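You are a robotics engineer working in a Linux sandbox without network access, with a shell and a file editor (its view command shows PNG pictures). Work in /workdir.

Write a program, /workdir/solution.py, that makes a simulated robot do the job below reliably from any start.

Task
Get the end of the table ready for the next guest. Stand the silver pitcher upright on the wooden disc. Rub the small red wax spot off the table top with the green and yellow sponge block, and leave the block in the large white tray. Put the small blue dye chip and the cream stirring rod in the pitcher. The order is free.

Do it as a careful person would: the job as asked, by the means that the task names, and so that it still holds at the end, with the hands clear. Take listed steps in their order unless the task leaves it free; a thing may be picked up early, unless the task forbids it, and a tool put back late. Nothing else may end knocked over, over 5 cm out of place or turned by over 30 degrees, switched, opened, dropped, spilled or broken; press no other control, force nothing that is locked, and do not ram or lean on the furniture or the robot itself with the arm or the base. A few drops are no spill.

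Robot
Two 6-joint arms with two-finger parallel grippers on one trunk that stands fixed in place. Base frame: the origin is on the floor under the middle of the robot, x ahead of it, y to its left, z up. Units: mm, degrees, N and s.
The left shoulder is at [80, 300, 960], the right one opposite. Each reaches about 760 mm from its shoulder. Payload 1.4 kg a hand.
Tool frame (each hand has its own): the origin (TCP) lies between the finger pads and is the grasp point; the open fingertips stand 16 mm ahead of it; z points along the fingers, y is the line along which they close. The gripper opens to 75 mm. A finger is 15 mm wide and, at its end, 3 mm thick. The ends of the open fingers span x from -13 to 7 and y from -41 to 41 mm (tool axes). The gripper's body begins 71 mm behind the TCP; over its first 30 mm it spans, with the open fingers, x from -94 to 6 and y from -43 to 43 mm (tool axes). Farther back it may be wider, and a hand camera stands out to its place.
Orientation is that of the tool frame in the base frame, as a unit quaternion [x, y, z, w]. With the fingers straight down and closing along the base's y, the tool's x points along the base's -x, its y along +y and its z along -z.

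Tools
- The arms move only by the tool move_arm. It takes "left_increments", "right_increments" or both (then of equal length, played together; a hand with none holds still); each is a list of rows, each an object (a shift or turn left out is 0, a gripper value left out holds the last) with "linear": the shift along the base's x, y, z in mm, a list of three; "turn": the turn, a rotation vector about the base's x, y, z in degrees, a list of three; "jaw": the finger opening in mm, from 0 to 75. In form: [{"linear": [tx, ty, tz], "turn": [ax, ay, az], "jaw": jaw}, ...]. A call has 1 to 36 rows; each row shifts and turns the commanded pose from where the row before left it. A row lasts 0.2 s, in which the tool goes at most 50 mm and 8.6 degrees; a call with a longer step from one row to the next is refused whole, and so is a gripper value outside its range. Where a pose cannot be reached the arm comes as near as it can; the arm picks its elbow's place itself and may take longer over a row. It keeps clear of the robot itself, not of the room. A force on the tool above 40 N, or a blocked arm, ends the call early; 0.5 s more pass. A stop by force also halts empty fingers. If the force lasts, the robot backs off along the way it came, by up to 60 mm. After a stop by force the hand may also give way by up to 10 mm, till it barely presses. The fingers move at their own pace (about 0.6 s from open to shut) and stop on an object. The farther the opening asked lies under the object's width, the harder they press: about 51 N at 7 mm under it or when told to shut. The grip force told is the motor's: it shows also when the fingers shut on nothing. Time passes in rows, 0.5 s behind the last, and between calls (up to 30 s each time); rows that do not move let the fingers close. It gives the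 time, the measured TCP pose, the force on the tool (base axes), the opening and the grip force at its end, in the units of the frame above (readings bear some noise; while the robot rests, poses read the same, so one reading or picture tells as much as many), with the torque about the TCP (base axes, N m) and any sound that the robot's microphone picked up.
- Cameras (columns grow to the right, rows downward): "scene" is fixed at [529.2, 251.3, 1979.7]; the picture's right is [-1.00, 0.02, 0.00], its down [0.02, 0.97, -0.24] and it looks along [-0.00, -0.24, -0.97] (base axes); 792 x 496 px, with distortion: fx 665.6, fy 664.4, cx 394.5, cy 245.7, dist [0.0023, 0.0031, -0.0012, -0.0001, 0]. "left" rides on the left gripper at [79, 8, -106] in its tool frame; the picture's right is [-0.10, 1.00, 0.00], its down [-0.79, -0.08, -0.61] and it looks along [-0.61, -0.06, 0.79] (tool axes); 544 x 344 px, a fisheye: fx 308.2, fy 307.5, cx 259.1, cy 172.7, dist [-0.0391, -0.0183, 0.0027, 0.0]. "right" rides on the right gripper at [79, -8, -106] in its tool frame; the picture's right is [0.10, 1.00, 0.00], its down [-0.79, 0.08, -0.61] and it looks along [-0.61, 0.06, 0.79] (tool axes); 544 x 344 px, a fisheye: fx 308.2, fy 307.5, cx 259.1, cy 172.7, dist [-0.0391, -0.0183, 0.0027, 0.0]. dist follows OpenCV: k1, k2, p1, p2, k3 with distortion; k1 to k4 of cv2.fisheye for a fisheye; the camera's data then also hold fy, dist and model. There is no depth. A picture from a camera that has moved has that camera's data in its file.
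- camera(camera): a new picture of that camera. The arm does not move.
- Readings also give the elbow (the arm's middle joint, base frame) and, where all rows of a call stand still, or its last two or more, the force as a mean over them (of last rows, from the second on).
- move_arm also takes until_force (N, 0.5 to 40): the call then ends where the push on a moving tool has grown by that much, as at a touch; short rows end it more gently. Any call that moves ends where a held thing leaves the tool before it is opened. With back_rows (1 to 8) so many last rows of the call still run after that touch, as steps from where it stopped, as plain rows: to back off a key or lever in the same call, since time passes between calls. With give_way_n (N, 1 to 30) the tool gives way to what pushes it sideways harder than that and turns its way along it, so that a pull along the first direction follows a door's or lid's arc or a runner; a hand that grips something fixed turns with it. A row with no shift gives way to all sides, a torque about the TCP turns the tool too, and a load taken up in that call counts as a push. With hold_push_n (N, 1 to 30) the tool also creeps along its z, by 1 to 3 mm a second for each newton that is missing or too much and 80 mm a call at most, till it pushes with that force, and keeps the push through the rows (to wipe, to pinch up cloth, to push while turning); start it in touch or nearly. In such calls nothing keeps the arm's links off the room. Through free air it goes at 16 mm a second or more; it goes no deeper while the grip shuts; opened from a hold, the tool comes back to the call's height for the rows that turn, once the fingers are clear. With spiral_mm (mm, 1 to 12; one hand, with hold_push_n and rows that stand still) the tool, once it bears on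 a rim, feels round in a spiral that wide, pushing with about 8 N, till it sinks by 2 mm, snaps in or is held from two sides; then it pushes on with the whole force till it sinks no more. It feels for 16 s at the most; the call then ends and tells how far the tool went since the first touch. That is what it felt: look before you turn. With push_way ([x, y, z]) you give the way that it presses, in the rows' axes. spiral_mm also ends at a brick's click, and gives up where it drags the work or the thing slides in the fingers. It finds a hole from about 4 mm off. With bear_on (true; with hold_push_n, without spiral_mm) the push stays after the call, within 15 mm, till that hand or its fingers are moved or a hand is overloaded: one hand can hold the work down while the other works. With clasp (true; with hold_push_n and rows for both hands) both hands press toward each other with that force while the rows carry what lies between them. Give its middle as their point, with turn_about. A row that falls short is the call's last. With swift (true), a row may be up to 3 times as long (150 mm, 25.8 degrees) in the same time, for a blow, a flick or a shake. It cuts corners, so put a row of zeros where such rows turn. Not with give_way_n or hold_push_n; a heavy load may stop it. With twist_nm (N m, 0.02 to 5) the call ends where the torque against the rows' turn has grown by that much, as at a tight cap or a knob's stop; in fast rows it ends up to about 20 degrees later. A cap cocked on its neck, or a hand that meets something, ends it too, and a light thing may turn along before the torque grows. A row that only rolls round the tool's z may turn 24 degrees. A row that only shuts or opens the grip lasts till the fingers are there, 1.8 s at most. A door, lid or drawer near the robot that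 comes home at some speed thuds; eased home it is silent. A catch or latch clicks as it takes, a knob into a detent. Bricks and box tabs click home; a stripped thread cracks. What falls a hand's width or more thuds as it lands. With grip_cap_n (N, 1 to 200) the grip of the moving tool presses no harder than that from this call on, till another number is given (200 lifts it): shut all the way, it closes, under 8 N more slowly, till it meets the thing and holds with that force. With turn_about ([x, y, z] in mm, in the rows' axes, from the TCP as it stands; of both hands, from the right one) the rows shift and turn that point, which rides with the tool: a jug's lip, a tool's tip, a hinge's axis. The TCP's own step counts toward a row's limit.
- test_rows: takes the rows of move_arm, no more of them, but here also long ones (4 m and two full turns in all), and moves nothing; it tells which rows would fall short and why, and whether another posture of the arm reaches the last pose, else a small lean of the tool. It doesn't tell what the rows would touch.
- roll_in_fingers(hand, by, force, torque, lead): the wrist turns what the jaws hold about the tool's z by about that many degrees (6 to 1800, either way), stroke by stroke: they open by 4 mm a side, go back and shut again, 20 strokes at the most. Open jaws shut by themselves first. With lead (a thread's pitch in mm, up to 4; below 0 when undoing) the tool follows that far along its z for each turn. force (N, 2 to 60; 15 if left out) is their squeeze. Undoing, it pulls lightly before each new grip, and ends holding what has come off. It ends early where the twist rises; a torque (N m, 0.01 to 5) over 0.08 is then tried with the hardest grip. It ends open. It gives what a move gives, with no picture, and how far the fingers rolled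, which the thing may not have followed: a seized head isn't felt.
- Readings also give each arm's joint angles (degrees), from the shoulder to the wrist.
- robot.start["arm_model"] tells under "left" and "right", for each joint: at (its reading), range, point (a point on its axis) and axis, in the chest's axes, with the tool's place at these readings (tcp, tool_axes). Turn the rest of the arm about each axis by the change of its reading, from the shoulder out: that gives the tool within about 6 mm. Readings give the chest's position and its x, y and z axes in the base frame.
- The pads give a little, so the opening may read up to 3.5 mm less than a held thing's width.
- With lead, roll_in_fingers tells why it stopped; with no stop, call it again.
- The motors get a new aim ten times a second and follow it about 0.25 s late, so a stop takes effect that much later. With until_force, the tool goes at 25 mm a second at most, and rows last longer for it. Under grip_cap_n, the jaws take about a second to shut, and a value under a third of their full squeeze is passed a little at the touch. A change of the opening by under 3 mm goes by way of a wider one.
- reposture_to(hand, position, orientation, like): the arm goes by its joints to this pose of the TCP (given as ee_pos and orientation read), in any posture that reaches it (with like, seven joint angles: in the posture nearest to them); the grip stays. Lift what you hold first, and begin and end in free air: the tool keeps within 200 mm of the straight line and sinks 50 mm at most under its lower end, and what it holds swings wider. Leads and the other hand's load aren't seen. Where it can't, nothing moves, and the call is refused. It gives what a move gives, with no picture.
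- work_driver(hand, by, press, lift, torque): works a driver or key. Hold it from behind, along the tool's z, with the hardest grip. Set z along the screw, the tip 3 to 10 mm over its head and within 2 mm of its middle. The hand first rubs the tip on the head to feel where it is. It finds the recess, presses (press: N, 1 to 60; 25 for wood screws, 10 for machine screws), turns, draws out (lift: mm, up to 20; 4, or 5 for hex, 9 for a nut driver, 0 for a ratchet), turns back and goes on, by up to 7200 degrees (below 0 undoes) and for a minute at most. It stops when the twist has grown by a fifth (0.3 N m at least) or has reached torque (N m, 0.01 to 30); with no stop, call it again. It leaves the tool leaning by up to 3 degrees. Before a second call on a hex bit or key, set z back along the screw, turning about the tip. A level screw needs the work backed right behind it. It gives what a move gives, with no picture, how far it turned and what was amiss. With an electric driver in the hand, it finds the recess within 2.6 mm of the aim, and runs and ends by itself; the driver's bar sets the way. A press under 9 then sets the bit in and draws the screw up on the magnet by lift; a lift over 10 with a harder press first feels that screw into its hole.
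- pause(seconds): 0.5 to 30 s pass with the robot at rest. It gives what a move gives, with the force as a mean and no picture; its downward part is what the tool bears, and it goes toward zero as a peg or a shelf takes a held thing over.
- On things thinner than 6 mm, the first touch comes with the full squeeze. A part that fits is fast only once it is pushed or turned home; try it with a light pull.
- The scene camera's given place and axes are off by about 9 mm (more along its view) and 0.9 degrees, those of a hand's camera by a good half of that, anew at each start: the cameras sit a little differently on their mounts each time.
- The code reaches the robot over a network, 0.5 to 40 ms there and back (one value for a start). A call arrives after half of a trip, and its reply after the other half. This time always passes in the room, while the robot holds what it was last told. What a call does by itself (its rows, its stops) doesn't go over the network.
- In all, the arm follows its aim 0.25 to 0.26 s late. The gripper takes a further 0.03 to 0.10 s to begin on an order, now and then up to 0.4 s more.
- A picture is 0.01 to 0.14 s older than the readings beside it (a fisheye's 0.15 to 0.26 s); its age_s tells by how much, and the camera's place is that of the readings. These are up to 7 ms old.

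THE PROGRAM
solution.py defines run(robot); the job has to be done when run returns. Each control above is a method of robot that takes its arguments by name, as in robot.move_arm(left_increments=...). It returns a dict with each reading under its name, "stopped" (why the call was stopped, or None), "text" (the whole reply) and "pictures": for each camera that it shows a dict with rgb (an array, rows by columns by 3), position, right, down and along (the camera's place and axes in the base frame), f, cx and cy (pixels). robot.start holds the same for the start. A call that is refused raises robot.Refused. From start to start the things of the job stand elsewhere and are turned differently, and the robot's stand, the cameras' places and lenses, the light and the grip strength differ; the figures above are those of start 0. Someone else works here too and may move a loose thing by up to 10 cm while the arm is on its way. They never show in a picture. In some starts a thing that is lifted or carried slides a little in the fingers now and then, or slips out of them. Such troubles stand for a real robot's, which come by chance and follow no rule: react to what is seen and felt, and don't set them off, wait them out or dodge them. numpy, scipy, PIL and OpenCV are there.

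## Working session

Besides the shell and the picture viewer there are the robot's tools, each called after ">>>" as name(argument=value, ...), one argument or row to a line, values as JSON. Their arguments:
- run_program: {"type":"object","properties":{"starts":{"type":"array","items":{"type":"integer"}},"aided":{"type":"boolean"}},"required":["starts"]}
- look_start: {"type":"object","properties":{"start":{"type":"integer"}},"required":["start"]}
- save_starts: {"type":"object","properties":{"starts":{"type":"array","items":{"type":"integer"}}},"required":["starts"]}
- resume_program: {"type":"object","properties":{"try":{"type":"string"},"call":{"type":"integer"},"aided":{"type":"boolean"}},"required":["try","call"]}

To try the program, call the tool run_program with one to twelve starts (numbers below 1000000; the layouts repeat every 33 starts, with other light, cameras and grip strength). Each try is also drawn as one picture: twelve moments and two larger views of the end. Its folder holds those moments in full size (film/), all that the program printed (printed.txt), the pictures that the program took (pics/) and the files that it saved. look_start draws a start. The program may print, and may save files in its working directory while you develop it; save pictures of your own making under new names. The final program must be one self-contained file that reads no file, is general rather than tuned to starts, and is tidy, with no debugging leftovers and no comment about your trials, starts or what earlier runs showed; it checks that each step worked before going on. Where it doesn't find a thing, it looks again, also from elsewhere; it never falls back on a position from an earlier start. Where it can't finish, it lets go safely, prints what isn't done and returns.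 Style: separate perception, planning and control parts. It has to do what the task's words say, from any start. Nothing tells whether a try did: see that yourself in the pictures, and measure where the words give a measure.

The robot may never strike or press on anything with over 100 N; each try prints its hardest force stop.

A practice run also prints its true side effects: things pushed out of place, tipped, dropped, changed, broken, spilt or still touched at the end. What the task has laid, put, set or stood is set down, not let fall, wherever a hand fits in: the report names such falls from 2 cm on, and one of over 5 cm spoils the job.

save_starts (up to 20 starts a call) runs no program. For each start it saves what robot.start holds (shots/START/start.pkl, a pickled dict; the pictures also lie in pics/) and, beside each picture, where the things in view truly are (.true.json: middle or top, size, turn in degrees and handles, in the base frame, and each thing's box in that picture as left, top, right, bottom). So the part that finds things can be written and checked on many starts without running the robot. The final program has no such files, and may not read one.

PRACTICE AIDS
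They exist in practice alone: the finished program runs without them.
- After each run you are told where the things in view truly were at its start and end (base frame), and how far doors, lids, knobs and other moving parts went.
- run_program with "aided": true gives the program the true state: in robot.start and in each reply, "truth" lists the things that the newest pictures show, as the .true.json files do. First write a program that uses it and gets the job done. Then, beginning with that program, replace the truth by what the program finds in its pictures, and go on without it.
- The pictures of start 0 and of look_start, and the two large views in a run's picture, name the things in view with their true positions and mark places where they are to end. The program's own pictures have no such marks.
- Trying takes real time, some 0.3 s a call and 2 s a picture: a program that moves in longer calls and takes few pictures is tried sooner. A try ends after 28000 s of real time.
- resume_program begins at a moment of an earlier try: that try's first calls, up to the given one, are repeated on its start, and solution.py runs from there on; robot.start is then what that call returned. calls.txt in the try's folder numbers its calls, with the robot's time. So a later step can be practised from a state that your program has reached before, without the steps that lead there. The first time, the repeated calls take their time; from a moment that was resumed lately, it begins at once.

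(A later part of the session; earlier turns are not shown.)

```bash
cd /workdir; cat parts/p5_plan.py
```

```text
# ======================================================================================
# Planning: grips, places to put things, and the choice among them
# ======================================================================================

# How each thing is handled: the openings before the grip, in it and after it, the squeeze, and the openings
# that show it to be held.
Hold = namedtuple("Hold", "before shut after squeeze widths")
HOLDS = {"pitcher": Hold(42, 0, 42, 200, (2, 24)), "sponge": Hold(75, 40, 75, 200, (30, 62)),
         "chip": Hold(50, 0, 29, 30, (8, 27)), "rod": Hold(42, 0, 32, 40, (4, 20)), "tray": Hold(40, 0, 40, 20, (0.5, 22))}
STAND_OFF = 45.0
BACKED_OFF = frame((0, 0, -STAND_OFF))
PAD = np.array([[x, 0, z] for z in np.arange(FINGERTIP, -45, -1.0)
                for x in np.arange(FINGER_FRONT, np.interp(-z, -FINGER_Z, FINGER_BACK), -1.0)])


def pinches(point, yaw, leans, cover):
    """Tool frames that close level along a heading, either way round, and lean about it.

    The fingers reach down to the point, and the lowest cover mm of their pads are centred over it."""
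    frames = []
    for flip, lean in itertools.product((-90, 90), leans):
        axes = turn(2, yaw + flip) @ turn(1, lean) @ FINGERS_DOWN
        pad = PAD @ axes.T
        part = pad[pad[:, 2] < pad[:, 2].min() + cover]
        frames.append(frame(point - np.append((part.min(0) + part.max(0))[:2] / 2, part[:, 2].min()), axes))
    return np.array(frames)


def lean_of(tools):
    return 180 - tilt_of(tools)


def either_way(*leans):
    return np.unique([sign * lean for lean in leans for sign in (1, -1)])


def pitcher_grips():
    """Pinches of the wall below the rim, clear of handle and spout, and of the handle."""
    wall = np.vstack([pinches((PITCHER_RADIUS + 1, 0, PITCHER_HEIGHT - depth), 0, either_way(*leans), depth)
                      for depth, leans in ((30, (0, 15, 30, 40)), (25, (48, 54)), (20, (60,)), (16, (65,)))])
    rim = np.vstack([standing(0, 0, 0, side * angle) @ wall for side in (1, -1) for angle in range(40, 151, 10)])
    handle = np.vstack([pinches((HANDLE_X[0] + 2, 0, HANDLE_Z[1] - depth), 90, either_way(*leans), depth)
                        for depth, leans in ((45, (20, 30, 40, 48, 55, 62)), (35, (55, 62, 68)), (26, (62, 68, 74)))])
    handle = handle[handle[:, 0, 2] < 0]
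    return np.vstack([rim, handle]), np.append((np.maximum(lean_of(rim) - 48, 0) / 18) ** 2,
                                               (np.maximum(handle[:, 2, 3] - 70, 0) / 20) ** 2)


def sponge_grips():
    """Pinches across the sponge; a leaning hand holds it a little higher, and nearer to the arm."""
    frames = np.vstack([pinches((0, 0, 8 + lean / 10), 90, either_way(lean), SPONGE_HEIGHT - 8 - lean / 10)
                        for lean in (0, 10, 20, 30, 38, 45)])
    return shifted(frames, -15 * frames[:, :3, 2] * [1, 0, 0]), (lean_of(frames) / 45) ** 2


def chip_grips():
    """Pinches from all sides but the sharp corners, best across two of the chip's faces."""
    yaws, faces = np.arange(35, 146, 10), np.degrees(np.arctan2(CHIP_LENGTH, CHIP_WIDTH))
    frames = np.array([pinches((0, 0, 1.5), yaw, np.arange(-50, 51, 10), 8) for yaw in yaws])
    askew = np.abs(np.minimum(yaws, 180 - yaws) - faces)
    return frames.reshape(-1, 4, 4), ((lean_of(frames) / 50) ** 2 + 0.5 * (askew[:, None] / 35) ** 2).ravel()


def rod_grips():
    """Pinches of the knob, also rolled about the rod."""
    frames, costs = [], []
    for x, roll in itertools.product((52, 64, 76), np.arange(-60, 61, 12)):
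        axis = frame(rod_axis([x])[0])
        level = pinches((0, 0, -ROD_THICK), 90, np.arange(-48, 49, 12), 2 * ROD_THICK)
        frames.append(axis @ frame(axes=turn(0, roll)) @ level)
        costs.append(0.5 * (lean_of(level) / 48) ** 2 + 0.5 * (roll / 45) ** 2 + 0.3 * (x > 70))
    return np.vstack(frames), np.concatenate(costs)


def tray_grips():
    """Pinches of the sloping wall, along its straight parts."""
    slope = frame((-TRAY_SLOPE / 2, 0, TRAY_HEIGHT / 2), turn(1, np.degrees(np.arctan2(TRAY_SLOPE, TRAY_HEIGHT))))
    wall = slope @ pinches((0, 0, -4), 0, np.arange(-45, 46, 15), 24)
    points, normals = along_polygon(ring(TRAY_LENGTH, TRAY_WIDTH, 50, 0), 30)
    straight = np.abs(normals).max(1) > 0.999
    frames = standing(*points[straight].T, 0, heading(normals[straight]))[:, None] @ wall
    return frames.reshape(-1, 4, 4), np.tile((lean_of(wall) / 70) ** 2, len(frames))


# For each thing: the tool's frames in the thing's own, and what speaks against each of them.
GRIPS = {"pitcher": pitcher_grips(), "sponge": sponge_grips(), "chip": chip_grips(), "rod": rod_grips(),
         "tray": tray_grips()}

# Where a thing may go, in the frame of a base thing: its goals, the poses from which it goes straight to them,
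# and what speaks against each.  A station of the tool tells these of the tool instead of its load.
Station = namedtuple("Station", "base goals entries costs of_tool", defaults=[False])
Transfer = namedtuple("Transfer", "cost thing hand grip tip stations choices")


def strain(value, least, ample):
    """0 where a margin is ample, rising to 1 where it is the least that will do, and infinite below."""
    return np.where(value < least, np.inf, (np.maximum(ample - value, 0) / (ample - least)) ** 2)


def from_above(base, goals, height, costs):
    kept = np.isfinite(costs)
    return Station(base, goals[kept], shifted(goals[kept], height * UP), costs[kept])


# The hand reaches farther the more it leans, so it may tip what it lifts: degrees, and what speaks against it.
TIPS = {0: 0.0, 10: 0.3, 20: 0.9}


def raised(poses, height, tip, toward):
    """Upright things lifted clear of a height, and tipped toward a point."""
    outward = unit((poses[..., :3, 3] - toward) * [1, 1, 0])
    return frame(poses[..., :3, 3] + (height + 55 * np.sin(np.radians(tip))) * UP,
                 from_rotvec(np.cross(outward, UP) * tip) @ poses[..., :3, :3])


def grid(xs, ys, z, yaws):
    x, y, yaw = box(xs, ys, yaws).T
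    return standing(x, y, z, yaw)


# How deep the hand goes into the pitcher: its lean, and the tool's place outward of the axis and above the foot.
DIPS = ((15, -16, 58), (20, -4, 55), (25, 4, 55), (30, 12, 55), (35, 20, 56))


def chip_station():
    """The fingers as deep in the pitcher as the hand allows."""
    dips = np.array([frame((out, 0, z), turn(1, -lean) @ FINGERS_DOWN) for lean, out, z in DIPS])
    goals = (standing(0, 0, 0, np.arange(0, 360, 10))[:, None] @ dips).reshape(-1, 4, 4)
    costs = np.tile([(z - 55) / 6 for _, _, z in DIPS], 36)
    return from_above("pitcher", goals, PITCHER_HEIGHT + FINGERTIP - 40, costs)._replace(of_tool=True)


def leaning_rod(yaws, tip_x, gap):
    """The rod with its thin end on the pitcher's floor and its knob over the rim, in the pitcher's frame."""
    tip = np.array([tip_x, 0, 3 + ROD_THIN + gap / 2])
    to_rim = np.array([PITCHER_RADIUS, 0, PITCHER_HEIGHT]) - tip
    rise = np.arctan2(to_rim[2], to_rim[0]) + np.arcsin((ROD_THICK + gap) / np.linalg.norm(to_rim))
    return standing(0, 0, 0, yaws) @ frame(tip, turn(1, -np.degrees(rise - ROD_SLOPE))) @ \
        frame(-rod_axis([-ROD_HALF + ROD_THIN])[0])


def rod_station():
    """The rod leaning in the pitcher, away from the handle; it comes from above or along its length."""
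    yaws = np.arange(45, 316, 15)
    rolls = [frame(rod_axis([0])[0], turn(0, roll)) @ frame(-rod_axis([0])[0]) for roll in range(-100, 101, 20)]
    goals = np.vstack([leaning_rod(yaws, -40, 5) @ roll for roll in rolls])
    outward = unit(goals[:, :3, 0] * [1, 1, 0])
    entries = np.vstack([shifted(goals, (PITCHER_HEIGHT + 12) * UP + out * outward) for out in (25, 70)])
    return Station("pitcher", np.vstack([goals, goals]), entries, np.zeros(len(entries)))


class Planner:
    """Chooses hands, grips and goals among the things as they stand, or as they are imagined to."""

    def __init__(self, world, poses=None):
        self.world, self.poses = world, world.poses() if poses is None else poses
        self.picks = {}

    def imagine(self, thing, pose):
        """A planner for when a thing, with all that rides on it, stands elsewhere."""
        change, moved = pose @ inverse(self.poses[thing]), self.load(thing)
        return Planner(self.world, {name: change @ old if name in moved else old for name, old in self.poses.items()})

    def space(self, hand, *without):
        return Space(self.world, hand, self.poses, without)

    def load(self, thing):
        """A thing and all that moves with it."""
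        if thing == "tray":
            return [name for name, pose in self.poses.items() if name != "table" and in_tray(self.poses["tray"], pose[:3, 3])]
        return [thing, *self.world.riding_with(thing)]

    def room_around(self, thing, poses, *without):
        """How far a thing would be from the others at some poses."""
        return self.space(None, "table", *self.load(thing), *without).body_gaps(poses, BODIES[thing])

    def nearer_hand(self, thing):
        return min(SIDE, key=lambda hand: flat_distance(self.poses[thing], frame(arm_base(hand))))

    # ---- what speaks against poses of the tool

    def reach_cost(self, hand, *tools):
        return 2 * strain(np.min([leeway(self.world.rough_joints(hand, t)) for t in tools], 0), 3, 12)

    def room_cost(self, hand, opening, tools, without=()):
        """The fingers may come nearer to things than the rest of the arm, and nearest to the table."""
        tools, space = np.array(tools), self.space(hand, *without)
        body = space.arm_gaps(self.world.rough_joints(hand, tools), HAND_BODY).min(0)
        space.poses["table"] = shifted(space.poses["table"], -7 * UP)
        fingers = space.body_gaps(tools, finger_spheres(opening)).min(0)
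        return 3 * strain(body, 0, 20) + 2 * strain(fingers, 3, 9)

    def lifted(self, hand, thing, tip):
        """A thing's pose once it is just clear of what it stood on or in."""
        height = 20.0 + TRAY_HEIGHT * in_tray(self.poses["tray"], self.poses[thing][:3, 3])
        return raised(self.poses[thing], height * (thing != "tray"), tip, arm_base(hand))

    def pick_costs(self, hand, thing):
        """For each grip, the cost of taking and lifting a thing with it, and how far the thing is tipped."""
        if (hand, thing) not in self.picks:
            (grips, costs), hold = GRIPS[thing], HOLDS[thing]
            tools = self.poses[thing] @ grips
            costs = costs + self.reach_cost(hand, tools, tools @ BACKED_OFF)
            kept = np.isfinite(costs)
            way = [tools[kept] @ frame((0, 0, -back)) for back in (0, STAND_OFF / 3, STAND_OFF)]
            costs[kept] += self.room_cost(hand, hold.before, way)
            kept, tips = np.isfinite(costs), list(TIPS)[:1 if thing == "tray" else None]
            lifts = np.full((len(tips), len(grips)), np.inf)
            for row, tip in zip(lifts, tips):
                tools = self.lifted(hand, thing, tip) @ grips[kept]
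                row[kept] = TIPS[tip] + self.reach_cost(hand, tools) + self.room_cost(hand, 20, [tools], self.load(thing))
            self.picks[hand, thing] = costs + lifts.min(0), np.array(tips)[lifts.argmin(0)]
        return self.picks[hand, thing]

    def place_costs(self, hand, thing, grips, station, before):
        """For each grip, the cost of its best goal, and that goal's number.

        before is each grip's cost so far; the room is only worked out for the promising pairs."""
        if station.of_tool:
            costs, choices = self.place_costs(hand, thing, np.eye(4)[None], station._replace(of_tool=False), np.zeros(1))
            return costs.repeat(len(grips)), choices.repeat(len(grips))
        goals, entries = (self.poses[station.base] @ poses @ grips[:, None] for poses in station[1:3])
        ways = [goals, entries] + [goals @ BACKED_OFF] * (thing != "chip")
        without = self.load(thing) + ["pitcher"] * (thing == "chip")
        bounds = station.costs + self.reach_cost(hand, *ways)
        costs, choices = np.full(len(grips), np.inf), np.zeros(len(grips), int)
        for _ in range(12):
            hopes = np.where(bounds < costs[:, None], bounds + before[:, None], np.inf)
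            order = np.argsort(hopes, axis=None)[:80]
            pairs = np.unravel_index(order[hopes.flat[order] < (costs + before).min(initial=99) + 0.5], hopes.shape)
            if not len(pairs[0]):
                break
            exact = bounds[pairs] + self.room_cost(hand, HOLDS[thing].after, [way[pairs] for way in ways], without)
            bounds[pairs] = np.inf
            for grip, goal, cost in zip(*pairs, exact):
                if cost < costs[grip]:
                    costs[grip], choices[grip] = cost, goal
        return costs, choices

    def transfer(self, thing, *stations):
        """The best hand and grip to take a thing to some stations in turn."""
        best = Transfer(np.inf, thing, None, None, 0, stations, None)
        for hand in SIDE:
            costs, tips = self.pick_costs(hand, thing)
            kept = np.flatnonzero(costs < best.cost)
            grips, costs, choices = GRIPS[thing][0][kept], costs[kept], []
            for station in stations:
                more, choice = self.place_costs(hand, thing, grips, station, costs)
                costs = costs + more
                choices.append(choice)
            if costs.min(initial=np.inf) < best.cost:
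                index = np.argmin(costs)
                best = Transfer(costs[index], thing, hand, grips[index], tips[kept[index]], stations,
                                [choice[index] for choice in choices])
        return best

    def goal_for_load(self, hand, station):
        """The number of the best goal for what a hand holds, or None."""
        thing = self.world.held(hand)
        grip = inverse(self.poses[thing]) @ self.world.tool(hand)
        costs, choices = self.place_costs(hand, thing, grip[None], station, np.zeros(1))
        return choices[0] if np.isfinite(costs[0]) else None

    def viewpoint(self, hand, tool):
        """A posture some way short of a grip, from which the hand's camera shows the thing."""
        tools = np.array([raised(tool @ frame((0, 0, -back)), up, tip, arm_base(hand))
                          for tip in (0, 12, 24) for back, up in ((90, 20), (100, 0), (70, 0))] + [tool @ BACKED_OFF])
        costs = self.reach_cost(hand, tools) + self.room_cost(hand, 50, [tools]) + 0.15 * np.arange(len(tools))
        return self.world.joints_to(hand, tools[np.argmin(costs)])

    # ---- stations

    def disc_station(self):
        """The pitcher in the middle of the disc, or if need be a little nearer to an arm."""
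        disc = self.poses["disc"]
        nearer = [12 * unit((arm_base(hand) - disc[:3, 3]) * [1, 1, 0]) @ disc[:3, :3] for hand in SIDE]
        goals = np.vstack([grid([x], [y], DISC_HEIGHT, range(0, 360, 8)) for x, y, _ in [np.zeros(3), *nearer]])
        room = self.room_around("pitcher", disc @ goals, "disc")
        return from_above("disc", goals, 20, np.linalg.norm(goals[:, :2, 3], axis=1) / 10 + strain(room, 3, 25))

    def tray_station(self):
        """The sponge flat on the tray's floor."""
        goals = grid(np.linspace(-150, 150, 21), np.linspace(-60, 60, 7), TRAY_FLOOR, range(0, 360, 15))
        corners = np.abs(place(goals, PIECES["sponge"]["foam"])[..., :2]).max(1)
        to_wall = (np.array([TRAY_LENGTH, TRAY_WIDTH]) / 2 - TRAY_SLOPE - corners).min(1)
        goals, to_wall = goals[to_wall > 4], to_wall[to_wall > 4]
        room = self.room_around("sponge", self.poses["tray"] @ goals, "tray")
        costs = strain(to_wall, 4, 20) + 2 * strain(room, 12, FAR)
        goals, costs = goals[np.isfinite(costs)], costs[np.isfinite(costs)]
        toward = place(inverse(self.poses["tray"]), arm_base(self.nearer_hand("tray"))[None])[0]
        return Station("tray", np.vstack([goals] * len(TIPS)),
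                       np.vstack([raised(goals, TRAY_HEIGHT + 10, tip, toward) for tip in TIPS]),
                       np.concatenate([costs + cost for cost in TIPS.values()]))

    def wax_station(self, middle):
        """The sponge on a point, given in the table's frame, with room to rub."""
        goals = grid([middle[0]], [middle[1]], 0, range(0, 360, 10))
        return from_above("table", goals, 30, 2 * strain(self.room_around("sponge", self.poses["table"] @ goals), 12, FAR))

    def table_station(self, thing):
        """Free places on the table."""
        goals = grid(np.arange(80, 321, 30), np.arange(-210, 211, 30), 0, range(0, 360, 30))
        return from_above("table", goals, 20, strain(self.room_around(thing, self.poses["table"] @ goals), 15, FAR))

    def filling(self, thing):
        return self.transfer(thing, chip_station() if thing == "chip" else rod_station())

    def staging_station(self, fillings):
        """Places where the pitcher can be filled, and from which it best goes on to the disc."""
        table, spots = self.poses["table"], grid(np.arange(75, 330, 25), np.arange(-200, 201, 25), 0, [0])
        room = self.space(None, "table", *self.load("pitcher")).body_gaps(table @ spots, padded([(0, 0, 15)], PITCHER_RADIUS))
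        far = {hand: (np.maximum(flat_distance(table @ spots, frame(arm_base(hand))) - 430, 0) / 70) ** 2 for hand in SIDE}
        rough = strain(room, 20, FAR) + 0.2 * sum(far.values())
        for thing in fillings:
            rough += np.min([self.pick_costs(hand, thing)[0].min().clip(0, 9) + far[hand] for hand in SIDE], 0)
            rough += 3 * strain(flat_distance(table @ spots, self.poses[thing]), 0, 220)
        onward = {hand: self.disc_costs(hand) for hand in SIDE}
        goals, costs = [np.zeros((0, 4, 4))], [[]]
        while np.isfinite(rough.min()) and len(goals) < 7 and sum(np.min(c, initial=9) < 1.5 for c in costs) < 3:
            spot = spots[np.argmin(rough)]
            rough[flat_distance(spots, spot) < 45] = np.inf
            goals.append(spot @ standing(0, 0, 0, np.arange(0, 360, 10)))
            costs.append(self.staging_costs(table @ goals[-1], fillings, onward))
        return from_above("table", np.vstack(goals), 20, np.concatenate(costs))

    def disc_costs(self, hand):
        """For each grip of the pitcher, how hard it is to reach over the disc with it."""
        station, (grips, costs) = self.disc_station(), GRIPS["pitcher"]
        goals, entries = (self.poses["disc"] @ poses @ grips[:, None] for poses in station[1:3])
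        return costs + (station.costs + self.reach_cost(hand, goals, entries)).min(1, initial=np.inf)

    def staging_costs(self, poses, fillings, onward):
        """What speaks against each way of turning the pitcher at one place; at worst it is turned once more."""
        costs = np.full(len(poses), min(np.min(later) for later in onward.values()).clip(0, 9) + 2.5)
        for hand, later in onward.items():
            kept = np.isfinite(later)
            tools = poses[:, None] @ GRIPS["pitcher"][0][kept]
            picks = self.reach_cost(hand, tools, tools @ BACKED_OFF, shifted(tools, 40 * UP))
            costs = np.minimum(costs, (later[kept] + picks).min(1, initial=np.inf))
        costs += strain(self.room_around("pitcher", poses), 10, FAR)
        for thing in fillings:
            costs += 2 * strain(flat_distance(poses @ frame((HANDLE_X[1], 0, 0)), self.poses[thing]), 0, 150)
        if np.isfinite(costs.min()):
            there = self.imagine("pitcher", poses[np.argmin(costs)])
            costs += sum(there.filling(thing).cost for thing in fillings)
        return costs

    def pull_station(self, gain):
        """The tray drawn toward the robot over free table; gain tells what is left to overcome from there."""
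        tray, table = self.poses["tray"], self.poses["table"]
        toward = heading(arm_base(self.nearer_hand("tray")) - tray[:3, 3])
        goals, costs = [], []
        for angle, length in itertools.product(toward + np.arange(-40, 41, 20), range(40, 201, 20)):
            way = between(tray, shifted(tray, length * turn(2, angle)[:, 0]), np.linspace(0.25, 1, 4))
            there = self.imagine("tray", way[-1])
            borne = over_table(table, np.array([there.poses[thing][:3, 3] for thing in self.load("tray")]), 30).all()
            cost = strain(self.room_around("tray", way), 8, 30).max() + length / 100 if borne else np.inf
            goals.append(inverse(table) @ way[-1])
            costs.append(cost + gain(there) if np.isfinite(cost) else cost)
        return from_above("table", np.array(goals), 0, np.array(costs))
```

```bash
cd /workdir; cat parts/p6_arms.py parts/p7_job.py; for f in rec x2 fake d t_plan build; do echo "#### $f"; cat dev/$f.py; done; cat dev/both.sh
```

```text
# ======================================================================================
# Control: moving an arm
# ======================================================================================

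class Trouble(Exception):
    """A step did not go as planned."""


# The longest row, in mm and degrees, at each pace.
QUICK, STEADY, GENTLE = (32.0, 7.0), (16.0, 4.0), (7.0, 2.0)
MOST_ROWS = 36

# The joints' stiffness in N m a degree, and how many degrees friction lets them trail.
STIFFNESS = np.radians([80, 80, 80, 10, 10, 10])
STICTION = np.array([0.16, 0.58, 0.5, 0.38, 0.33, 0.27])


class Arm:
    """One arm.  Its joints are soft, so they are aimed beyond where they should be by what friction and
    the load take, and by a bounded trim that is learnt from where they come to rest."""

    def __init__(self, robot, world, hand):
        self.robot, self.world, self.hand = robot, world, hand
        self.aim, self.wanted = world.told[hand], world.joints[hand]
        self.lead, self.trim, self.load_trim = np.zeros(6), np.zeros(6), None
        self.force, self.lever = np.zeros(3), np.zeros(3)

    def send(self, rows, **options):
        for first in range(0, len(rows), MOST_ROWS):
            try:
                reply = self.robot.move_arm(**{self.hand + "_increments": rows[first:first + MOST_ROWS]}, **options)
            except self.robot.Refused as refusal:
                raise Trouble(f"a move was refused: {refusal}")
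            self.world.read(reply)
            if reply["stopped"]:
                self.wanted, self.lead = self.world.joints[self.hand], np.zeros(6)
                self.aim = tool_pose(self.hand, self.aimed_joints(self.wanted))
                raise Trouble(f"the {self.hand} arm was stopped: {reply['stopped']}")

    def aimed_joints(self, joints):
        """What the joints must be told for them to stand at some readings."""
        tool, points, axes = arm_chain(self.hand, joints)
        torque = (np.cross(place(tool, self.lever[None]) - points, self.force / 1000) * axes).sum(-1)
        aimed = joints + self.lead + self.trim + torque / STIFFNESS + (0 if self.load_trim is None else self.load_trim)
        return np.clip(aimed, np.maximum(JOINT_LOW, [-180, -180, STRAIGHT_ELBOW + 6, -180, -180, -180]), JOINT_HIGH)

    def rows_to(self, aim, pace=(45.0, 8.0)):
        shift, angle = gap_between(self.aim, aim)
        poses = between(self.aim, aim, np.linspace(0, 1, int(max(shift / pace[0], angle / pace[1])) + 2))
        self.aim = aim
        return [{"linear": (b - a)[:3, 3].tolist(), "turn": to_rotvec(b[:3, :3] @ a[:3, :3].T).tolist()}
                for a, b in zip(poses, poses[1:])]

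    def paced(self, postures, pace):
        """A posture for each row of a move through some postures, easing in and out."""
        corners = np.vstack([self.wanted, postures])
        if np.isnan(corners).any():
            raise Trouble(f"a pose is out of the {self.hand} arm's reach")
        dense = np.vstack([corners[:1]] + [np.linspace(a, b, int(np.abs(b - a).max() * 3) + 2)[1:]
                                           for a, b in zip(corners, corners[1:])])
        poses = tool_pose(self.hand, dense)
        shift, angle = gap_between(poses[:-1], poses[1:])
        spent = np.append(0, np.cumsum(np.maximum(shift / pace[0], angle / pace[1]) + 1e-9))
        count = int(spent[-1] + 1.8)
        steps = np.minimum(np.minimum(np.arange(1, count + 1), np.arange(count, 0, -1)) / 2, 1)
        return np.stack([np.interp(np.cumsum(steps) * spent[-1] / steps.sum(), spent, column) for column in dense.T], 1)

    def follow(self, postures, pace, learn=0.4):
        """Moves through postures and comes to rest; a share of the error that is left goes into the trim."""
        rows = []
        for joints in self.paced(postures, pace):
            self.lead = np.clip(self.lead + 4 * (joints - self.wanted), -STICTION, STICTION)
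            self.wanted = joints
            rows += self.rows_to(tool_pose(self.hand, self.aimed_joints(joints)))
        self.send(rows + [{}, {}])
        error = learn * (self.wanted - self.world.joints[self.hand])
        if self.load_trim is None:
            self.trim = np.clip(self.trim + error, -2, 2)
        else:
            self.load_trim = np.clip(self.load_trim + error, -4, 4)
        self.wanted = self.world.joints[self.hand]

    def line_to(self, target):
        """The postures on a straight move of the tool."""
        tool = self.world.tool(self.hand)
        shift, angle = gap_between(tool, target)
        joints = self.world.joints_to(self.hand, between(tool, target, np.linspace(0, 1, int(max(shift, 4 * angle) / 10) + 2)))
        return joints[1:] + np.nan_to_num(self.world.joints[self.hand] - joints[0])

    def move(self, target, pace=STEADY, within=None, learn=0.4):
        """Moves the tool in a straight line, and then corrects its place till it is within so many mm."""
        self.follow(self.line_to(target), pace, learn)
        for _ in range(3 if within else 0):
            shift, angle = gap_between(self.world.tool(self.hand), target)
            if shift < within and angle < 1.2:
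                break
            self.follow(self.line_to(target), GENTLE, learn=0.6)

    def travel(self, goal, short=0.0):
        """Goes by a free way to a posture, or stops so many mm short of it."""
        world, hand = self.world, self.hand
        upright = inverse(world.tool(hand)) @ world.pose("pitcher") if world.held(hand) == "pitcher" else None
        space = Space(world, hand, without=world.riding_with(hand))
        route = None if np.isnan(goal).any() else space.route(self.wanted, goal, carried_spheres(world, hand), upright)
        if route is None:
            raise Trouble(f"the {hand} arm has no free way")
        beyond = np.flatnonzero(gap_between(tool_pose(hand, route), tool_pose(hand, goal))[0] >= short)
        if len(beyond):
            self.follow(route[:beyond[-1] + 1], QUICK if world.held(hand) is None else STEADY)

    def exert(self, force, lever=(0, 0, 0)):
        """From now on the tool pushes with a force, which acts at a point of its frame."""
        self.force, self.lever, self.load_trim = np.array(force, float), np.array(lever, float), np.zeros(6)

    def relax(self):
        """Eases off till the tool pushes on nothing."""
        self.force, self.lead, self.load_trim = np.zeros(3), np.zeros(6), None
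        self.send(self.rows_to(tool_pose(self.hand, self.aimed_joints(self.wanted)), GENTLE) + [{}, {}])
        self.wanted = self.world.joints[self.hand]

    def set_jaws(self, opening, squeeze=200):
        """Opens or shuts the fingers, and tells the opening that they came to."""
        self.send([{"jaw": float(opening)}, {}, {}], grip_cap_n=squeeze)
        return self.world.opening(self.hand)


# ======================================================================================
# The job
# ======================================================================================

THINGS = ("table", "tray", "disc", "pitcher", "jar", "sponge", "chip", "rod")
IN_HAND_SIGMA = (3, 3, 3, 4, 4, 4)


def parked(hand):
    return joints_for(hand, aimed_tool(hand, [300, 450 * SIDE[hand], 1100], 25))


class Job:
    def __init__(self, robot):
        self.robot, self.world = robot, World(robot.start)
        self.arms = {hand: Arm(robot, self.world, hand) for hand in SIDE}
        self.wax = None

    def view(self, camera):
        """A new picture, placed by the present estimate."""
        return self.world.view(camera, self.robot.camera(camera=camera)["pictures"][camera])

    def look(self, camera):
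        """A new picture that has refined the estimate."""
        return self.world.track(self.view(camera))

    def prepare(self):
        world = self.world
        for hand, arm in self.arms.items():
            world.fit_mount(hand, self.robot.start["pictures"][hand])
            rise = arm.line_to(shifted(world.tool(hand), (990 - world.tool(hand)[2, 3]) * UP))
            arm.follow(np.vstack([rise[leeway(rise) > 2], parked(hand)]), QUICK)
        view = self.view("scene")
        for thing in THINGS:
            world.search(view, thing)
        world.track(view)
        self.wax = place(inverse(world.pose("table")), find_wax(view, world.pose("table")))
        for hand in SIDE:
            self.calibrate(hand)

    def calibrate(self, hand):
        outward = unit((place(self.world.pose("table"), np.array([[60.0, 0, 0]]))[0] - arm_base(hand)) * [1, 1, 0])
        for out, up, pitch, roll in ((330, 130, 20, 0), (400, 100, 25, 35 * SIDE[hand])):
            self.arms[hand].travel(joints_for(hand, aimed_tool(hand, arm_base(hand) + out * outward + up * UP, pitch, roll)))
            self.look(hand)
        self.park(hand)

    def park(self, hand):
        self.arms[hand].travel(parked(hand))

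    def pick(self, transfer):
        world, thing, hand = self.world, transfer.thing, transfer.hand
        arm, hold = self.arms[hand], HOLDS[thing]

        def target(back):
            return world.pose(thing) @ transfer.grip @ frame((0, 0, -back))

        arm.set_jaws(hold.before)
        arm.travel(Planner(world).viewpoint(hand, target(0)))
        self.look(hand)
        arm.travel(world.joints_to(hand, target(STAND_OFF)))
        self.look(hand)
        arm.move(target(STAND_OFF / 2), GENTLE, within=2.5)
        arm.move(target(0), GENTLE, within=2)
        if not hold.widths[0] < arm.set_jaws(hold.shut, hold.squeeze) < hold.widths[1]:
            raise Trouble(f"the grip missed the {thing}")
        lifted = Planner(world).lifted(hand, thing, transfer.tip) @ transfer.grip
        world.put(thing, world.pose(thing), IN_HAND_SIGMA, hand)
        if thing == "pitcher":
            arm.exert(9.81 * PITCHER_MASS * UP, world.anchors["pitcher"][:3] @ [0, 0, 50, 1])
        if thing != "tray":
            arm.move(lifted, GENTLE, within=5)
        if thing in ("pitcher", "rod"):
            self.look(hand)

    def tool_for(self, hand, station, pose):
        """The tool's pose that brings its load to a pose of a station."""
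        world = self.world
        grip = np.eye(4) if station.of_tool else inverse(world.pose(world.held(hand))) @ world.tool(hand)
        return world.pose(station.base) @ pose @ grip

    def bring(self, hand, station):
        world, arm = self.world, self.arms[hand]
        choice = Planner(world).goal_for_load(hand, station)
        if choice is None:
            raise Trouble(f"there is no place for the {world.held(hand)}")
        entry, goal = station.entries[choice], station.goals[choice]
        if station.base == "disc":
            arm.travel(world.joints_to(hand, self.tool_for(hand, station, entry)), short=130)
            self.look("scene")
        arm.travel(world.joints_to(hand, self.tool_for(hand, station, entry)))
        self.look(hand)
        arm.move(self.tool_for(hand, station, entry), GENTLE, within=2.5)
        return entry, goal

    def put_down(self, hand, station):
        world, arm, thing = self.world, self.arms[hand], self.world.held(hand)
        entry, goal = self.bring(hand, station)
        arm.move(self.tool_for(hand, station, between(entry, goal, [0.7])[0]), GENTLE, within=2.5)
        arm.move(self.tool_for(hand, station, goal), GENTLE, learn=0)
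        arm.relax()
        arm.set_jaws(HOLDS[thing].after)
        if thing == "chip":
            world.forget(thing)
            arm.move(self.tool_for(hand, station, entry), GENTLE)
            return
        world.put(thing, world.pose(station.base) @ goal, resting(5, 6), "pitcher" if thing == "rod" else None)
        arm.move(world.tool(hand) @ BACKED_OFF, GENTLE)

    def wipe(self, hand):
        world, arm = self.world, self.arms[hand]
        station = Planner(world).wax_station(self.wax.mean(0))
        goal = self.bring(hand, station)[1]
        down = self.tool_for(hand, station, goal)
        arm.move(down, GENTLE, learn=0)
        arm.exert(-5 * UP)
        turns = np.radians(np.arange(0, 721, 30))
        strokes = 22 * np.minimum(1, np.minimum(turns, turns[::-1]))[:, None] * np.stack([np.cos(turns), np.sin(turns), 0 * turns], 1)
        arm.follow(world.joints_to(hand, frame(down[:3, 3] + strokes, down[:3, :3])), STEADY, learn=0)
        arm.relax()
        arm.move(shifted(down, 30 * UP))

    def drag(self, transfer):
        world, hand, arm = self.world, transfer.hand, self.arms[transfer.hand]
        riders = {thing: inverse(world.pose("tray")) @ world.pose(thing) for thing in Planner(world).load("tray")}
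        self.pick(transfer)
        station = transfer.stations[0]
        arm.exert((0, 0, 0))
        arm.move(self.tool_for(hand, station, station.goals[transfer.choices[0]]), GENTLE, within=8, learn=1)
        arm.relax()
        arm.set_jaws(HOLDS["tray"].after)
        tray = standing(*world.pose("tray")[:2, 3], TABLE_Z, yaw_of(world.pose("tray")))
        for thing, relative in riders.items():
            world.put(thing, tray @ relative, resting(10, 3))
        arm.move(world.tool(hand) @ BACKED_OFF, GENTLE)
#### rec
from dbg import *
class Rec:
    """dev wrapper: records calls"""
    def __init__(s,r): s.r=r;s.start=r.start;s.Refused=r.Refused;s.log=[];s.job=None;s.truth=None;s.n=0
    def move_arm(s,**k):
        rep=s.r.move_arm(**k);s.n+=1;h='left' if 'left_increments' in k else 'right';a=s.job.arms[h]
        s.log.append(dict(n=s.n,h=h,rows=len(k[h+'_increments']),last=k[h+'_increments'][-1]=={},aim=a.aim.copy(),wanted=a.wanted.copy(),lead=a.lead.copy(),trim=a.trim.copy(),lt=None if a.load_trim is None else a.load_trim.copy(),force=a.force.copy(),lever=a.lever.copy(),held=s.job.world.held(h),rep={x:v for x,v in rep.items() if x not in('pictures','truth')}))
        pickle.dump(s.log,open('log.pkl','wb'));return rep
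    def camera(s,**k):
        rep=s.r.camera(**k);s.n+=1;s.truth=rep.get('truth');return rep
    def __getattr__(s,n): return getattr(s.r,n)
def tr(R,names):
    for t in R.truth or []:
        if any(n in t['name'] for n in names.split()): print('     truth',t['name'][-7:],t['centre'],'tilt',t.get('tilt'),'yaw',t.get('yaw'),t.get('foot_top_z'))
def d(t): 
    return f"{t.thing} {t.cost:.1f}"+(f" {t.hand[0]}/{lean_of(t.grip):.0f}"+(f'+{t.tip}' if t.tip else '')+('H' if t.thing=='pitcher' and np.hypot(*t.grip[:2,3])>85 else '') if t.hand else '')
class DJob(Job):
    def __init__(s,robot):
        R=Rec(robot);R.job=s;super().__init__(R);s.k=0
    def look(s,c):
        v=super().look(c);s.k+=1;W=s.world;cv2.imwrite(f'o{s.k:02d}_{c}.jpg',overlay(W,v));print(f'  {s.k} #{s.robot.n} t{W.readings["clock"]:.0f}',c,sup(v))
        for th,h in W.holders.items():
            if h in SIDE: print('     held',th,W.opening(h),W.readings[h+'_finger_force'],W.belief.get(th),W.pose(th)[:3,3],'tilt %.1f'%tilt_of(W.pose(th)));tr(s.robot,th)
        return v
#### x2
from rec import *
import sol
def go(J,t,tag=''):
    print(tag,d(t));J.pick(t);J.put_down(t.hand,t.stations[-1]);J.look(t.hand);tr(J.robot,t.thing);J.park(t.hand);J.look('scene');tr(J.robot,t.thing)
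def run(robot):
    J=DJob(robot);W=J.world;J.prepare();P=lambda:Planner(W)
    if P().transfer('pitcher').cost<3:
        t=P().transfer('pitcher',P().staging_station(['chip','rod']));go(J,t,'stage')
        st=chip_station()
        if t.hand=='left': st=st._replace(goals=shifted(st.goals,45*UP))
        go(J,P().transfer('chip',st));go(J,P().filling('rod'));go(J,P().transfer('pitcher',P().disc_station()))
    else:
        t=P().transfer('sponge',P().wax_station(J.wax.mean(0)),P().tray_station());print(d(t));J.pick(t);J.wipe(t.hand);J.put_down(t.hand,t.stations[-1]);J.park(t.hand)
        v=J.look('scene');print('wax',len(find_wax(v,W.pose('table'),place(W.pose('table'),J.wax).mean(0))));tr(J.robot,'sponge')
        home=inverse(W.pose('table'))@W.pose('tray')
        t=P().transfer('tray',P().pull_station(lambda p:2*p.transfer('pitcher').cost));print(d(t),(W.pose('table')@t.stations[0].goals[t.choices[0]])[:3,3]);tr(J.robot,'tray jar');J.drag(t);J.park(t.hand);J.look('scene');tr(J.robot,'tray jar');print(W.pose('tray')[:3,3])
        t=P().transfer('tray',from_above('table',home[None],0,np.zeros(1)));print(d(t));J.drag(t);J.park(t.hand);J.look('scene');tr(J.robot,'tray jar')
#### fake
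from off import *
import sol
class FakeRobot:
    class Refused(Exception): pass
    def __init__(s,W):
        s.W=W;s.t=0;s.cmd={h:tool_pose(h,W.joints[h]) for h in SIDE};s.jaw={h:75. for h in SIDE};s.width=10
    def reply(s):
        r={'stopped':None,'clock':s.t}
        for h in SIDE:
            c=s.cmd[h];q=joints_for(h,c);assert np.isfinite(q).all()
            a=s.job.arms[h]
            if a.load_trim is not None: q=a.wanted;c=tool_pose(h,q)
            else: q=q-a.lead-a.trim;c=tool_pose(h,q)
            r[h+'_ee_pos']=c[:3,3];r[h+'_orientation']=Rotation.from_matrix(c[:3,:3]).as_quat();r[h+'_joint angles']=np.insert(q,2,0);r[h+'_opening']=s.jaw[h];r[h+'_force']=[0,0,0];r[h+'_finger_force']=20
        return r
    def move_arm(s,grip_cap_n=None,**k):
        for key,rows in k.items():
            h=key.split('_')[0];assert 1<=len(rows)<=36
            for r in rows:
                l=np.array(r.get('linear',[0,0,0.]));t=np.array(r.get('turn',[0,0,0.]));assert np.linalg.norm(l)<50 and np.linalg.norm(t)<8.6
                s.cmd[h]=frame(s.cmd[h][:3,3]+l,from_rotvec(t)@s.cmd[h][:3,:3]);s.t+=.2
                if 'jaw' in r: s.jaw[h]=r['jaw'] or s.width
            s.t+=.5
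        return s.reply()
def fake_job(s):
    W=world(s);R=FakeRobot(W);J=Job.__new__(Job);R.job=J;J.robot=R;J.world=W;W.read({**W.readings,**{h+'_joint angles':np.insert(W.joints[h],2,0) for h in SIDE}})
    for h in SIDE: W.told[h]=R.cmd[h]
    J.arms={h:Arm(R,W,h) for h in SIDE};J.look=lambda c:None;J.wax=np.array([[96.,-48,0]]);return J
#### d
from fake import *
import x2,traceback
for s in eval(sys.argv[1]):
    J=fake_job(s);J.prepare=lambda:[J.calibrate(h) for h in SIDE];J.robot.truth=None;x2.DJob=lambda r:J;x2.find_wax=lambda *a:[]
    try: x2.run(None)
    except Exception: traceback.print_exc()
    print(s,J.robot.t)
#### t_plan
from off import *
def d(t): 
    return f"{t.cost:.1f}"+(f"{t.hand[0]}/{lean_of(t.grip):.0f}"+(f'+{t.tip}' if t.tip else '')+('H' if t.thing=='pitcher' and np.hypot(*t.grip[:2,3])>85 else '') if t.hand else '')
for s in eval(sys.argv[1]):
    W=world(s);P=Planner(W);t0=time.process_time();o=[]
    dist=lambda th,h:flat_distance(P.poses[th],frame(arm_base(h)))
    o.append(f"P{dist('pitcher','right'):.0f}/{dist('pitcher','left'):.0f} D{dist('disc','left'):.0f}/{dist('disc','right'):.0f}")
    pick=P.transfer('pitcher');o.append('pick '+d(pick))
    Q=P.imagine('pitcher',P.poses['disc']@standing(0,0,14))
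    o.append('spg '+d(P.transfer('sponge',P.wax_station((96,-48)),P.tray_station()))+' '+d(Q.transfer('sponge',Q.wax_station((96,-48)),Q.tray_station())))
    if pick.cost>2:
        P=P.imagine('sponge',P.poses['tray']@standing(0,0,4));st=P.pull_station(lambda p:p.transfer('pitcher').cost*2);t=P.transfer('tray',st);o.append('pull '+d(t))
        if t.hand:
            g=P.poses['table']@st.goals[t.choices[0]];o.append(f"{flat_distance(g,P.poses['tray']):.0f}");P=P.imagine('tray',g)
    st=P.staging_station(['chip','rod']);t=P.transfer('pitcher',st);o.append('stage '+d(t))
    if t.hand:
        g=P.poses['table']@st.goals[t.choices[0]];Q=P.imagine('pitcher',g)
        o.append(f"{g[:2,3].round()} "+d(Q.filling('chip'))+' '+d(Q.filling('rod'))+' '+d(Q.transfer('pitcher',Q.disc_station())))
    else: o.append(f'{st.costs.min(initial=99):.1f} '+d(P.transfer('chip'))+' '+d(P.transfer('rod')))
    print(s,' | '.join(o),f'{time.process_time()-t0:.0f}s',flush=True)
#### build
import glob,sys
src=''.join(open(f).read() for f in sorted(glob.glob('/workdir/parts/p*.py')))
open('/workdir/dev/sol.py','w').write(src)
if len(sys.argv)>1: open('/workdir/solution.py','w').write(src)
#!/bin/bash
cd /workdir/dev; export OMP_NUM_THREADS=1 OPENBLAS_NUM_THREADS=1
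python3 $1 "${2:-list(range(33))}[0::2]" "${@:3}" > /tmp/a.txt 2>&1 & python3 $1 "${2:-list(range(33))}[1::2]" "${@:3}" > /tmp/b.txt 2>&1; wait; cat /tmp/a.txt /tmp/b.txt | sort -n -s
```

```bash
cd /workdir; cat dev/off.py dev/dbg.py dev/top.py dev/tile.py dev/tdet.py; ls runs; ls runs/010_start3; cat runs/010_start3/printed.txt | head -120; cat shots/0/*scene*.true.json 2>/dev/null | head -80; ls shots/0
```

```text
from dbg import *
import json
def world(s):
    d=pickle.load(open(f'/workdir/shots/{s}/start.pkl','rb'));T=truth(json.load(open(f'/workdir/shots/{s}/pics/000_scene.true.json'))['things'])
    T['table']=T['table']@standing(1,27,0);T['rod']=T['rod']@standing(0,0,0,1.5)
    if 'jar' not in T:
        p=(inverse(T['tray'])@T['pitcher'])[:2,3];T['jar']=T['tray']@standing(-120*np.sign(p[0]),-50*np.sign(p[1]),4)
    W=World(d)
    for k in T: W.put(k,T[k],resting(1,1))
    for h in SIDE: W.joints[h]=joints_for(h,aimed_tool(h,[300,450*SIDE[h],1100],25))
    return W
import sys,pickle,time;sys.path.insert(0,'/workdir/dev')
from sol import *
from tdet import truth
from tile import tile
np.set_printoptions(precision=1,suppress=True,linewidth=190)
def overlay(W,v,k=1.5):
    im=cv2.resize(v.rgb[:,:,::-1],None,fx=k,fy=k,interpolation=cv2.INTER_CUBIC)
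    hid=cv2.resize(v.hidden,im.shape[1::-1]);im[hid>0]=im[hid>0]*.8+[40,0,0]
    poses=W.poses()
    for th,pose in poses.items():
        for pc in PIECES[th]:
            if pc=='foam':continue
            p,n=outline_points(v,pose,th,pc)
            if not len(p):continue
            ok=unobstructed(v,place(pose,p),(th,pc),poses);px=v.pixels(place(pose,p))
            off=find_edges(v,px,n,pc,4) if pc in EDGE_CUES else np.full(len(p),np.nan)
            for u,o,f in zip(px,ok,off):
                if o: cv2.circle(im,tuple(((u+.5)*k).astype(int)),1,(0,255,0) if abs(f)<2 else (0,0,255),-1)
    return im
def sup(v): return ' '.join(f'{k[:4]} {a}/{b}' for k,(a,b) in v.support.items())
from off import *
def draw(poses,title='',tools=(),k=0.42):
    im=np.full((int(950*k),int(1150*k),3),255,np.uint8)
    px=lambda P:np.stack([(500-P[...,1])*k,(950-P[...,0])*k],-1).astype(np.int32)
    col=dict(table=(170,210,240),tray=(200,200,200),disc=(60,140,200),pitcher=(70,70,70),jar=(200,100,200),sponge=(0,150,0),chip=(255,0,0),rod=(0,120,160))
    for th in col:
        if th in poses:
            for pc in PIECES[th].values(): cv2.fillConvexPoly(im,cv2.convexHull(px(place(poses[th],pc))),col[th])
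    cv2.circle(im,tuple(px(place(poses['table'],np.array([[96.,-48,0]]))[0])),8,(0,0,220),-1)
    for h in SIDE:
        for r in (10,500,650): cv2.circle(im,tuple(px(arm_base(h))),int(r*k),(0,0,255) if h=='right' else (255,100,0),1)
    for T in tools:
        for p in px(place(T,np.vstack([HAND_BODY,finger_spheres(20)])[:,:3])): cv2.circle(im,tuple(p),0,(0,0,0),1)
    cv2.putText(im,title,(5,25),0,.8,(0,0,0),2);cv2.rectangle(im,(0,0),im.shape[1::-1],(0,0,0));return im
if __name__=='__main__':
    tile([draw(world(s).poses(),str(s)) for s in eval(sys.argv[1])],4,'/workdir/view/t.png')
import sys,cv2,numpy as np
def tile(ims,cols,out,scale=1):
    ims=[cv2.imread(i) if isinstance(i,str) else i for i in ims]
    H=max(i.shape[0] for i in ims);W=max(i.shape[1] for i in ims)
    ims=[cv2.copyMakeBorder(i,0,H-i.shape[0],0,W-i.shape[1],cv2.BORDER_CONSTANT) for i in ims]
    while len(ims)%cols: ims.append(np.zeros_like(ims[0]))
    m=np.vstack([np.hstack(ims[i:i+cols]) for i in range(0,len(ims),cols)])
    if scale!=1:m=cv2.resize(m,None,fx=scale,fy=scale,interpolation=cv2.INTER_AREA if scale<1 else cv2.INTER_CUBIC)
    cv2.imwrite(out,m)
if __name__=='__main__': tile(sys.argv[3:],int(sys.argv[1]),'/workdir/view/t.png',float(sys.argv[2]))
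import sys,pickle,json,time;sys.path.insert(0,'/workdir/dev')
from sol import *
def truth(things):
    T={}
    for t in things:
        c=np.array(t['centre']);n=t['name']
        if 'pitcher' in n:
            y=t['yaw'];T['pitcher']=standing(c[0],c[1],t['foot_top_z'][0],y)@standing(-27.5,0,0)
        elif 'lid' in n:T['disc']=standing(c[0],c[1],900)
        elif 'tray' in n:T['tray']=standing(c[0],c[1],900,t['yaw']+90)
        elif 'chip' in n:T['chip']=standing(c[0],c[1],900,t['yaw'])
        elif 'jar' in n:T['jar']=standing(c[0],c[1],904)
        elif 'rod' in n:
            T['rod']=standing(c[0],c[1],900,t['yaw']-80);T['table']=standing(c[0],c[1],900,t['yaw']-180)@standing(-47,-257,0)
        elif 'sponge' in n:
            k=np.array(t['corners']);a,b=k[1]-k[0],k[2]-k[1];T['sponge']=standing(c[0],c[1],900,heading(a if np.hypot(*a[:2])>np.hypot(*b[:2]) else b))
    return T
SYM=dict(table=360,tray=180,disc=1e-3,pitcher=360,jar=1e-3,sponge=180,chip=180,rod=360)
if __name__=='__main__':
  for s in (range(int(sys.argv[1]),int(sys.argv[2]))):
    d=pickle.load(open(f'shots/{s}/start.pkl','rb'));T=truth(json.load(open(f'shots/{s}/pics/000_scene.true.json'))['things'])
    v=View(d['pictures']['scene']);t0=time.process_time()
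    F={'table':find_table(v)};tb=F['table']
    F['tray']=find_tray(v,tb);sz=lambda p:904. if in_tray(F['tray'],p) else 900.
    F['disc']=find_disc(v,tb);F['pitcher']=find_pitcher(v,tb,sz);F['jar']=find_jar(v,F['tray']);F['sponge']=find_sponge(v,tb,sz);F['chip']=find_chip(v,tb,sz);F['rod']=find_rod(v,tb)
    w=find_wax(v,tb)
    off=np.median([F[n][:2,3]-T[n][:2,3] for n in F if n in T and F[n] is not None],0)
    out=[]
    for n in F:
        if F[n] is None: out.append(n+' NONE')
        elif n in T:
            e=F[n][:2,3]-T[n][:2,3]-off;a=(yaw_of(F[n])-yaw_of(T[n])+SYM[n]/2)%SYM[n]-SYM[n]/2
            out.append(f"{n[:3]} {np.hypot(*e):.0f}/{a:.0f}"+('!!' if np.hypot(*e)>12 or abs(a)>12 else ''))
    print(s,off.round(),' '.join(out),'jar',None if F['jar'] is None else (inverse(F['tray'])@F['jar'])[:2,3].round(),'wax',None if w is None else (place(inverse(tb),w).mean(0)[:2].round(),len(w)*2.25),round(time.process_time()-t0,1))
003_start0
004_start0
005_start0
006_start0
007_start12
007_start18
007_start5
007_start9
008_start0
008_start5
008_start9
009_start0
009_start5
009_start9
010_start2
010_start3
010_start9
calls.txt
film
film.png
log.pkl
o01_left.jpg
o02_left.jpg
o03_right.jpg
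o04_right.jpg
o05_left.jpg
o06_left.jpg
o07_left.jpg
o08_left.jpg
o09_left.jpg
o10_scene.jpg
o11_left.jpg
o12_left.jpg
o13_left.jpg
o14_left.jpg
o15_scene.jpg
o16_left.jpg
o17_left.jpg
o18_left.jpg
o19_left.jpg
o20_left.jpg
o21_scene.jpg
o22_left.jpg
o23_left.jpg
o24_left.jpg
o25_scene.jpg
o26_left.jpg
o27_left.jpg
o28_scene.jpg
pics
printed.txt
solution.py
  1 #5 t13 left tabl 60/61 tray 25/32 disc 25/35 pitc 10/21 spon 20/20 chip 33/33
  2 #7 t16 left tabl 41/46 tray 31/34 disc 20/20 pitc 45/59 spon 35/35 chip 33/33 rod 13/15
  3 #10 t25 right tabl 33/45 tray 33/34 disc 11/12 pitc 49/54 spon 7/8 chip 31/32 rod 17/20
  4 #12 t28 right tabl 40/48 tray 21/25 disc 21/28 pitc 13/17 spon 20/21 chip 31/31 rod 32/49
stage pitcher 0.7 l/62H
  5 #16 t49 left tabl 6/7 tray 25/44 pitc 44/57 spon 26/27
  6 #18 t52 left tabl 4/4 tray 29/80 pitc 48/63 spon 21/22
  7 #25 t64 left tabl 7/7 tray 16/32 spon 15/15 pitc 59/87
     held pitcher 20.0 51.2 [ 1.3  0.6 -2.4  0.3  0.   0.2] [616.6 -98.6 966.6] tilt 0.9
     truth pitcher [605.0, -80.0, 1023.0] tilt 1 yaw 115.0 [966.0, 1080.0]
  8 #27 t71 left tabl 17/20 tray 7/19 disc 13/14 spon 27/27 chip 31/31 rod 23/35 pitc 56/85
     held pitcher 20.0 50.9 [ 1.2  0.7 -2.1  0.2  0.   0. ] [377.3  -6.2 926.2] tilt 3.8
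     truth pitcher [351.0, -14.0, 981.0] tilt 4 yaw -170.0 [918.0, 1044.0]
  9 #37 t86 left tabl 24/46 tray 5/16 disc 18/19 spon 27/27 chip 31/32 rod 34/51 pitc 55/82
     truth pitcher [352.0, -26.0, 956.0] tilt 0 yaw -170.0 [900.0, 1012.0]
  10 #39 t96 scene tabl 101/104 tray 46/64 disc 16/37 spon 35/35 chip 16/16 rod 34/50 pitc 50/60
     truth pitcher [352.0, -26.0, 956.0] tilt 0 yaw -170.0 [900.0, 1012.0]
 chip 0.2 l/20
  11 #42 t102 left tabl 28/28 tray 12/12 disc 21/21 chip 38/38 rod 1/3 pitc 10/19
  12 #44 t104 left tabl 27/29 tray 10/10 disc 15/15 chip 38/38 pitc 14/29
  13 #51 t122 left tabl 13/14 tray 29/41 disc 7/7 pitc 50/70 chip 14/14
     held chip 17.1 31.4 [0. 0. 0. 0. 0. 0.] [ 393.5  -38.3 1033.2] tilt 50.6
     truth ye chip [392.0, -36.0, 1038.0] tilt 51 yaw -2.0 [1019.0, 1057.0]
  14 #61 t136 left tabl 15/15 tray 31/45 disc 8/8 pitc 52/71
     truth ye chip [404.0, -47.0, 910.0] tilt 0 yaw -10.0 [904.0, 917.0]
  15 #63 t142 scene tabl 102/103 tray 56/64 disc 16/37 spon 36/36 rod 34/50 pitc 54/60
     truth ye chip [404.0, -47.0, 910.0] tilt 0 yaw -10.0 [904.0, 917.0]
 rod 0.4 l/12
  16 #66 t149 left tabl 44/45 rod 17/33
  17 #68 t151 left tabl 42/47 rod 25/38
  18 #73 t159 left tabl 40/45 rod 22/36
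     held rod 14.6 34.8 [ 0.3  1.9 -0.1 -0.3 -0.6 -0.8] [342.5 257.1 919.8] tilt 0.8
     truth ing rod [346.0, 257.0, 928.0] tilt 88 yaw 180.0 [916.0, 940.0]
  19 #76 t171 left rod 15/37
     held rod 14.6 34.3 [ 0.4  1.9 -0.3 -0.3 -0.6 -0.8] [ 376.  -105.3 1094.6] tilt 59.3
     truth ing rod [371.0, -106.0, 1100.0] tilt 39 yaw -39.0 [1023.0, 1177.0]
  20 #85 t188 left tabl 10/10 pitc 54/71 rod 9/19
     truth ing rod [381.0, -30.0, 970.0] tilt 44 yaw -68.0 [899.0, 1042.0]
  21 #87 t193 scene tabl 103/105 tray 54/64 disc 16/37 spon 31/31 pitc 51/58 rod 2/20
     truth ing rod [381.0, -30.0, 970.0] tilt 44 yaw -68.0 [899.0, 1042.0]
 pitcher 0.0 l/48
  22 #90 t201 left tabl 29/36 tray 19/29 disc 22/27 spon 32/32 pitc 31/46 rod 0/20
  23 #92 t203 left tabl 33/33 tray 1/6 disc 22/26 spon 4/4 pitc 28/61 rod 3/19
  24 #98 t212 left tabl 31/32 disc 21/26 spon 7/7 rod 1/12 pitc 35/76
     held pitcher 4.3 50.7 [ 1.6 -0.3  4.2  0.6 -5.3  0.8] [377.8 -18.2 929.7] tilt 4.8
     truth pitcher [354.0, -23.0, 982.0] tilt 1 yaw -171.0 [923.0, 1041.0]
  25 #100 t217 scene tabl 95/98 tray 56/63 disc 6/27 spon 38/38 rod 4/19 pitc 12/17
     held pitcher 4.3 51.0 [ 2.9 -1.6  4.5 -0.5 -4.9  0.3] [530.  110.1 959.7] tilt 0.3
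     truth pitcher [510.0, 100.0, 1012.0] tilt 6 yaw -171.0 [947.0, 1078.0]
  26 #102 t221 left tabl 11/11 rod 0/11 pitc 33/72
     held pitcher 4.3 50.8 [ 3.4 -3.2  4.1 -1.6 -5.2  0.8] [635.6 192.4 940.5] tilt 1.0
     truth pitcher [616.0, 181.0, 993.0] tilt 8 yaw -171.0 [925.0, 1061.0]
  27 #112 t236 left tabl 13/13 rod 3/20 pitc 43/64
     truth pitcher [628.0, 183.0, 970.0] tilt 0 yaw -167.0 [914.0, 1026.0]
  28 #114 t240 scene tabl 104/107 tray 56/64 disc 8/16 spon 37/37 rod 0/20 pitc 47/57
     truth pitcher [628.0, 183.0, 970.0] tilt 0 yaw -167.0 [914.0, 1026.0]
pics
start.pkl
```

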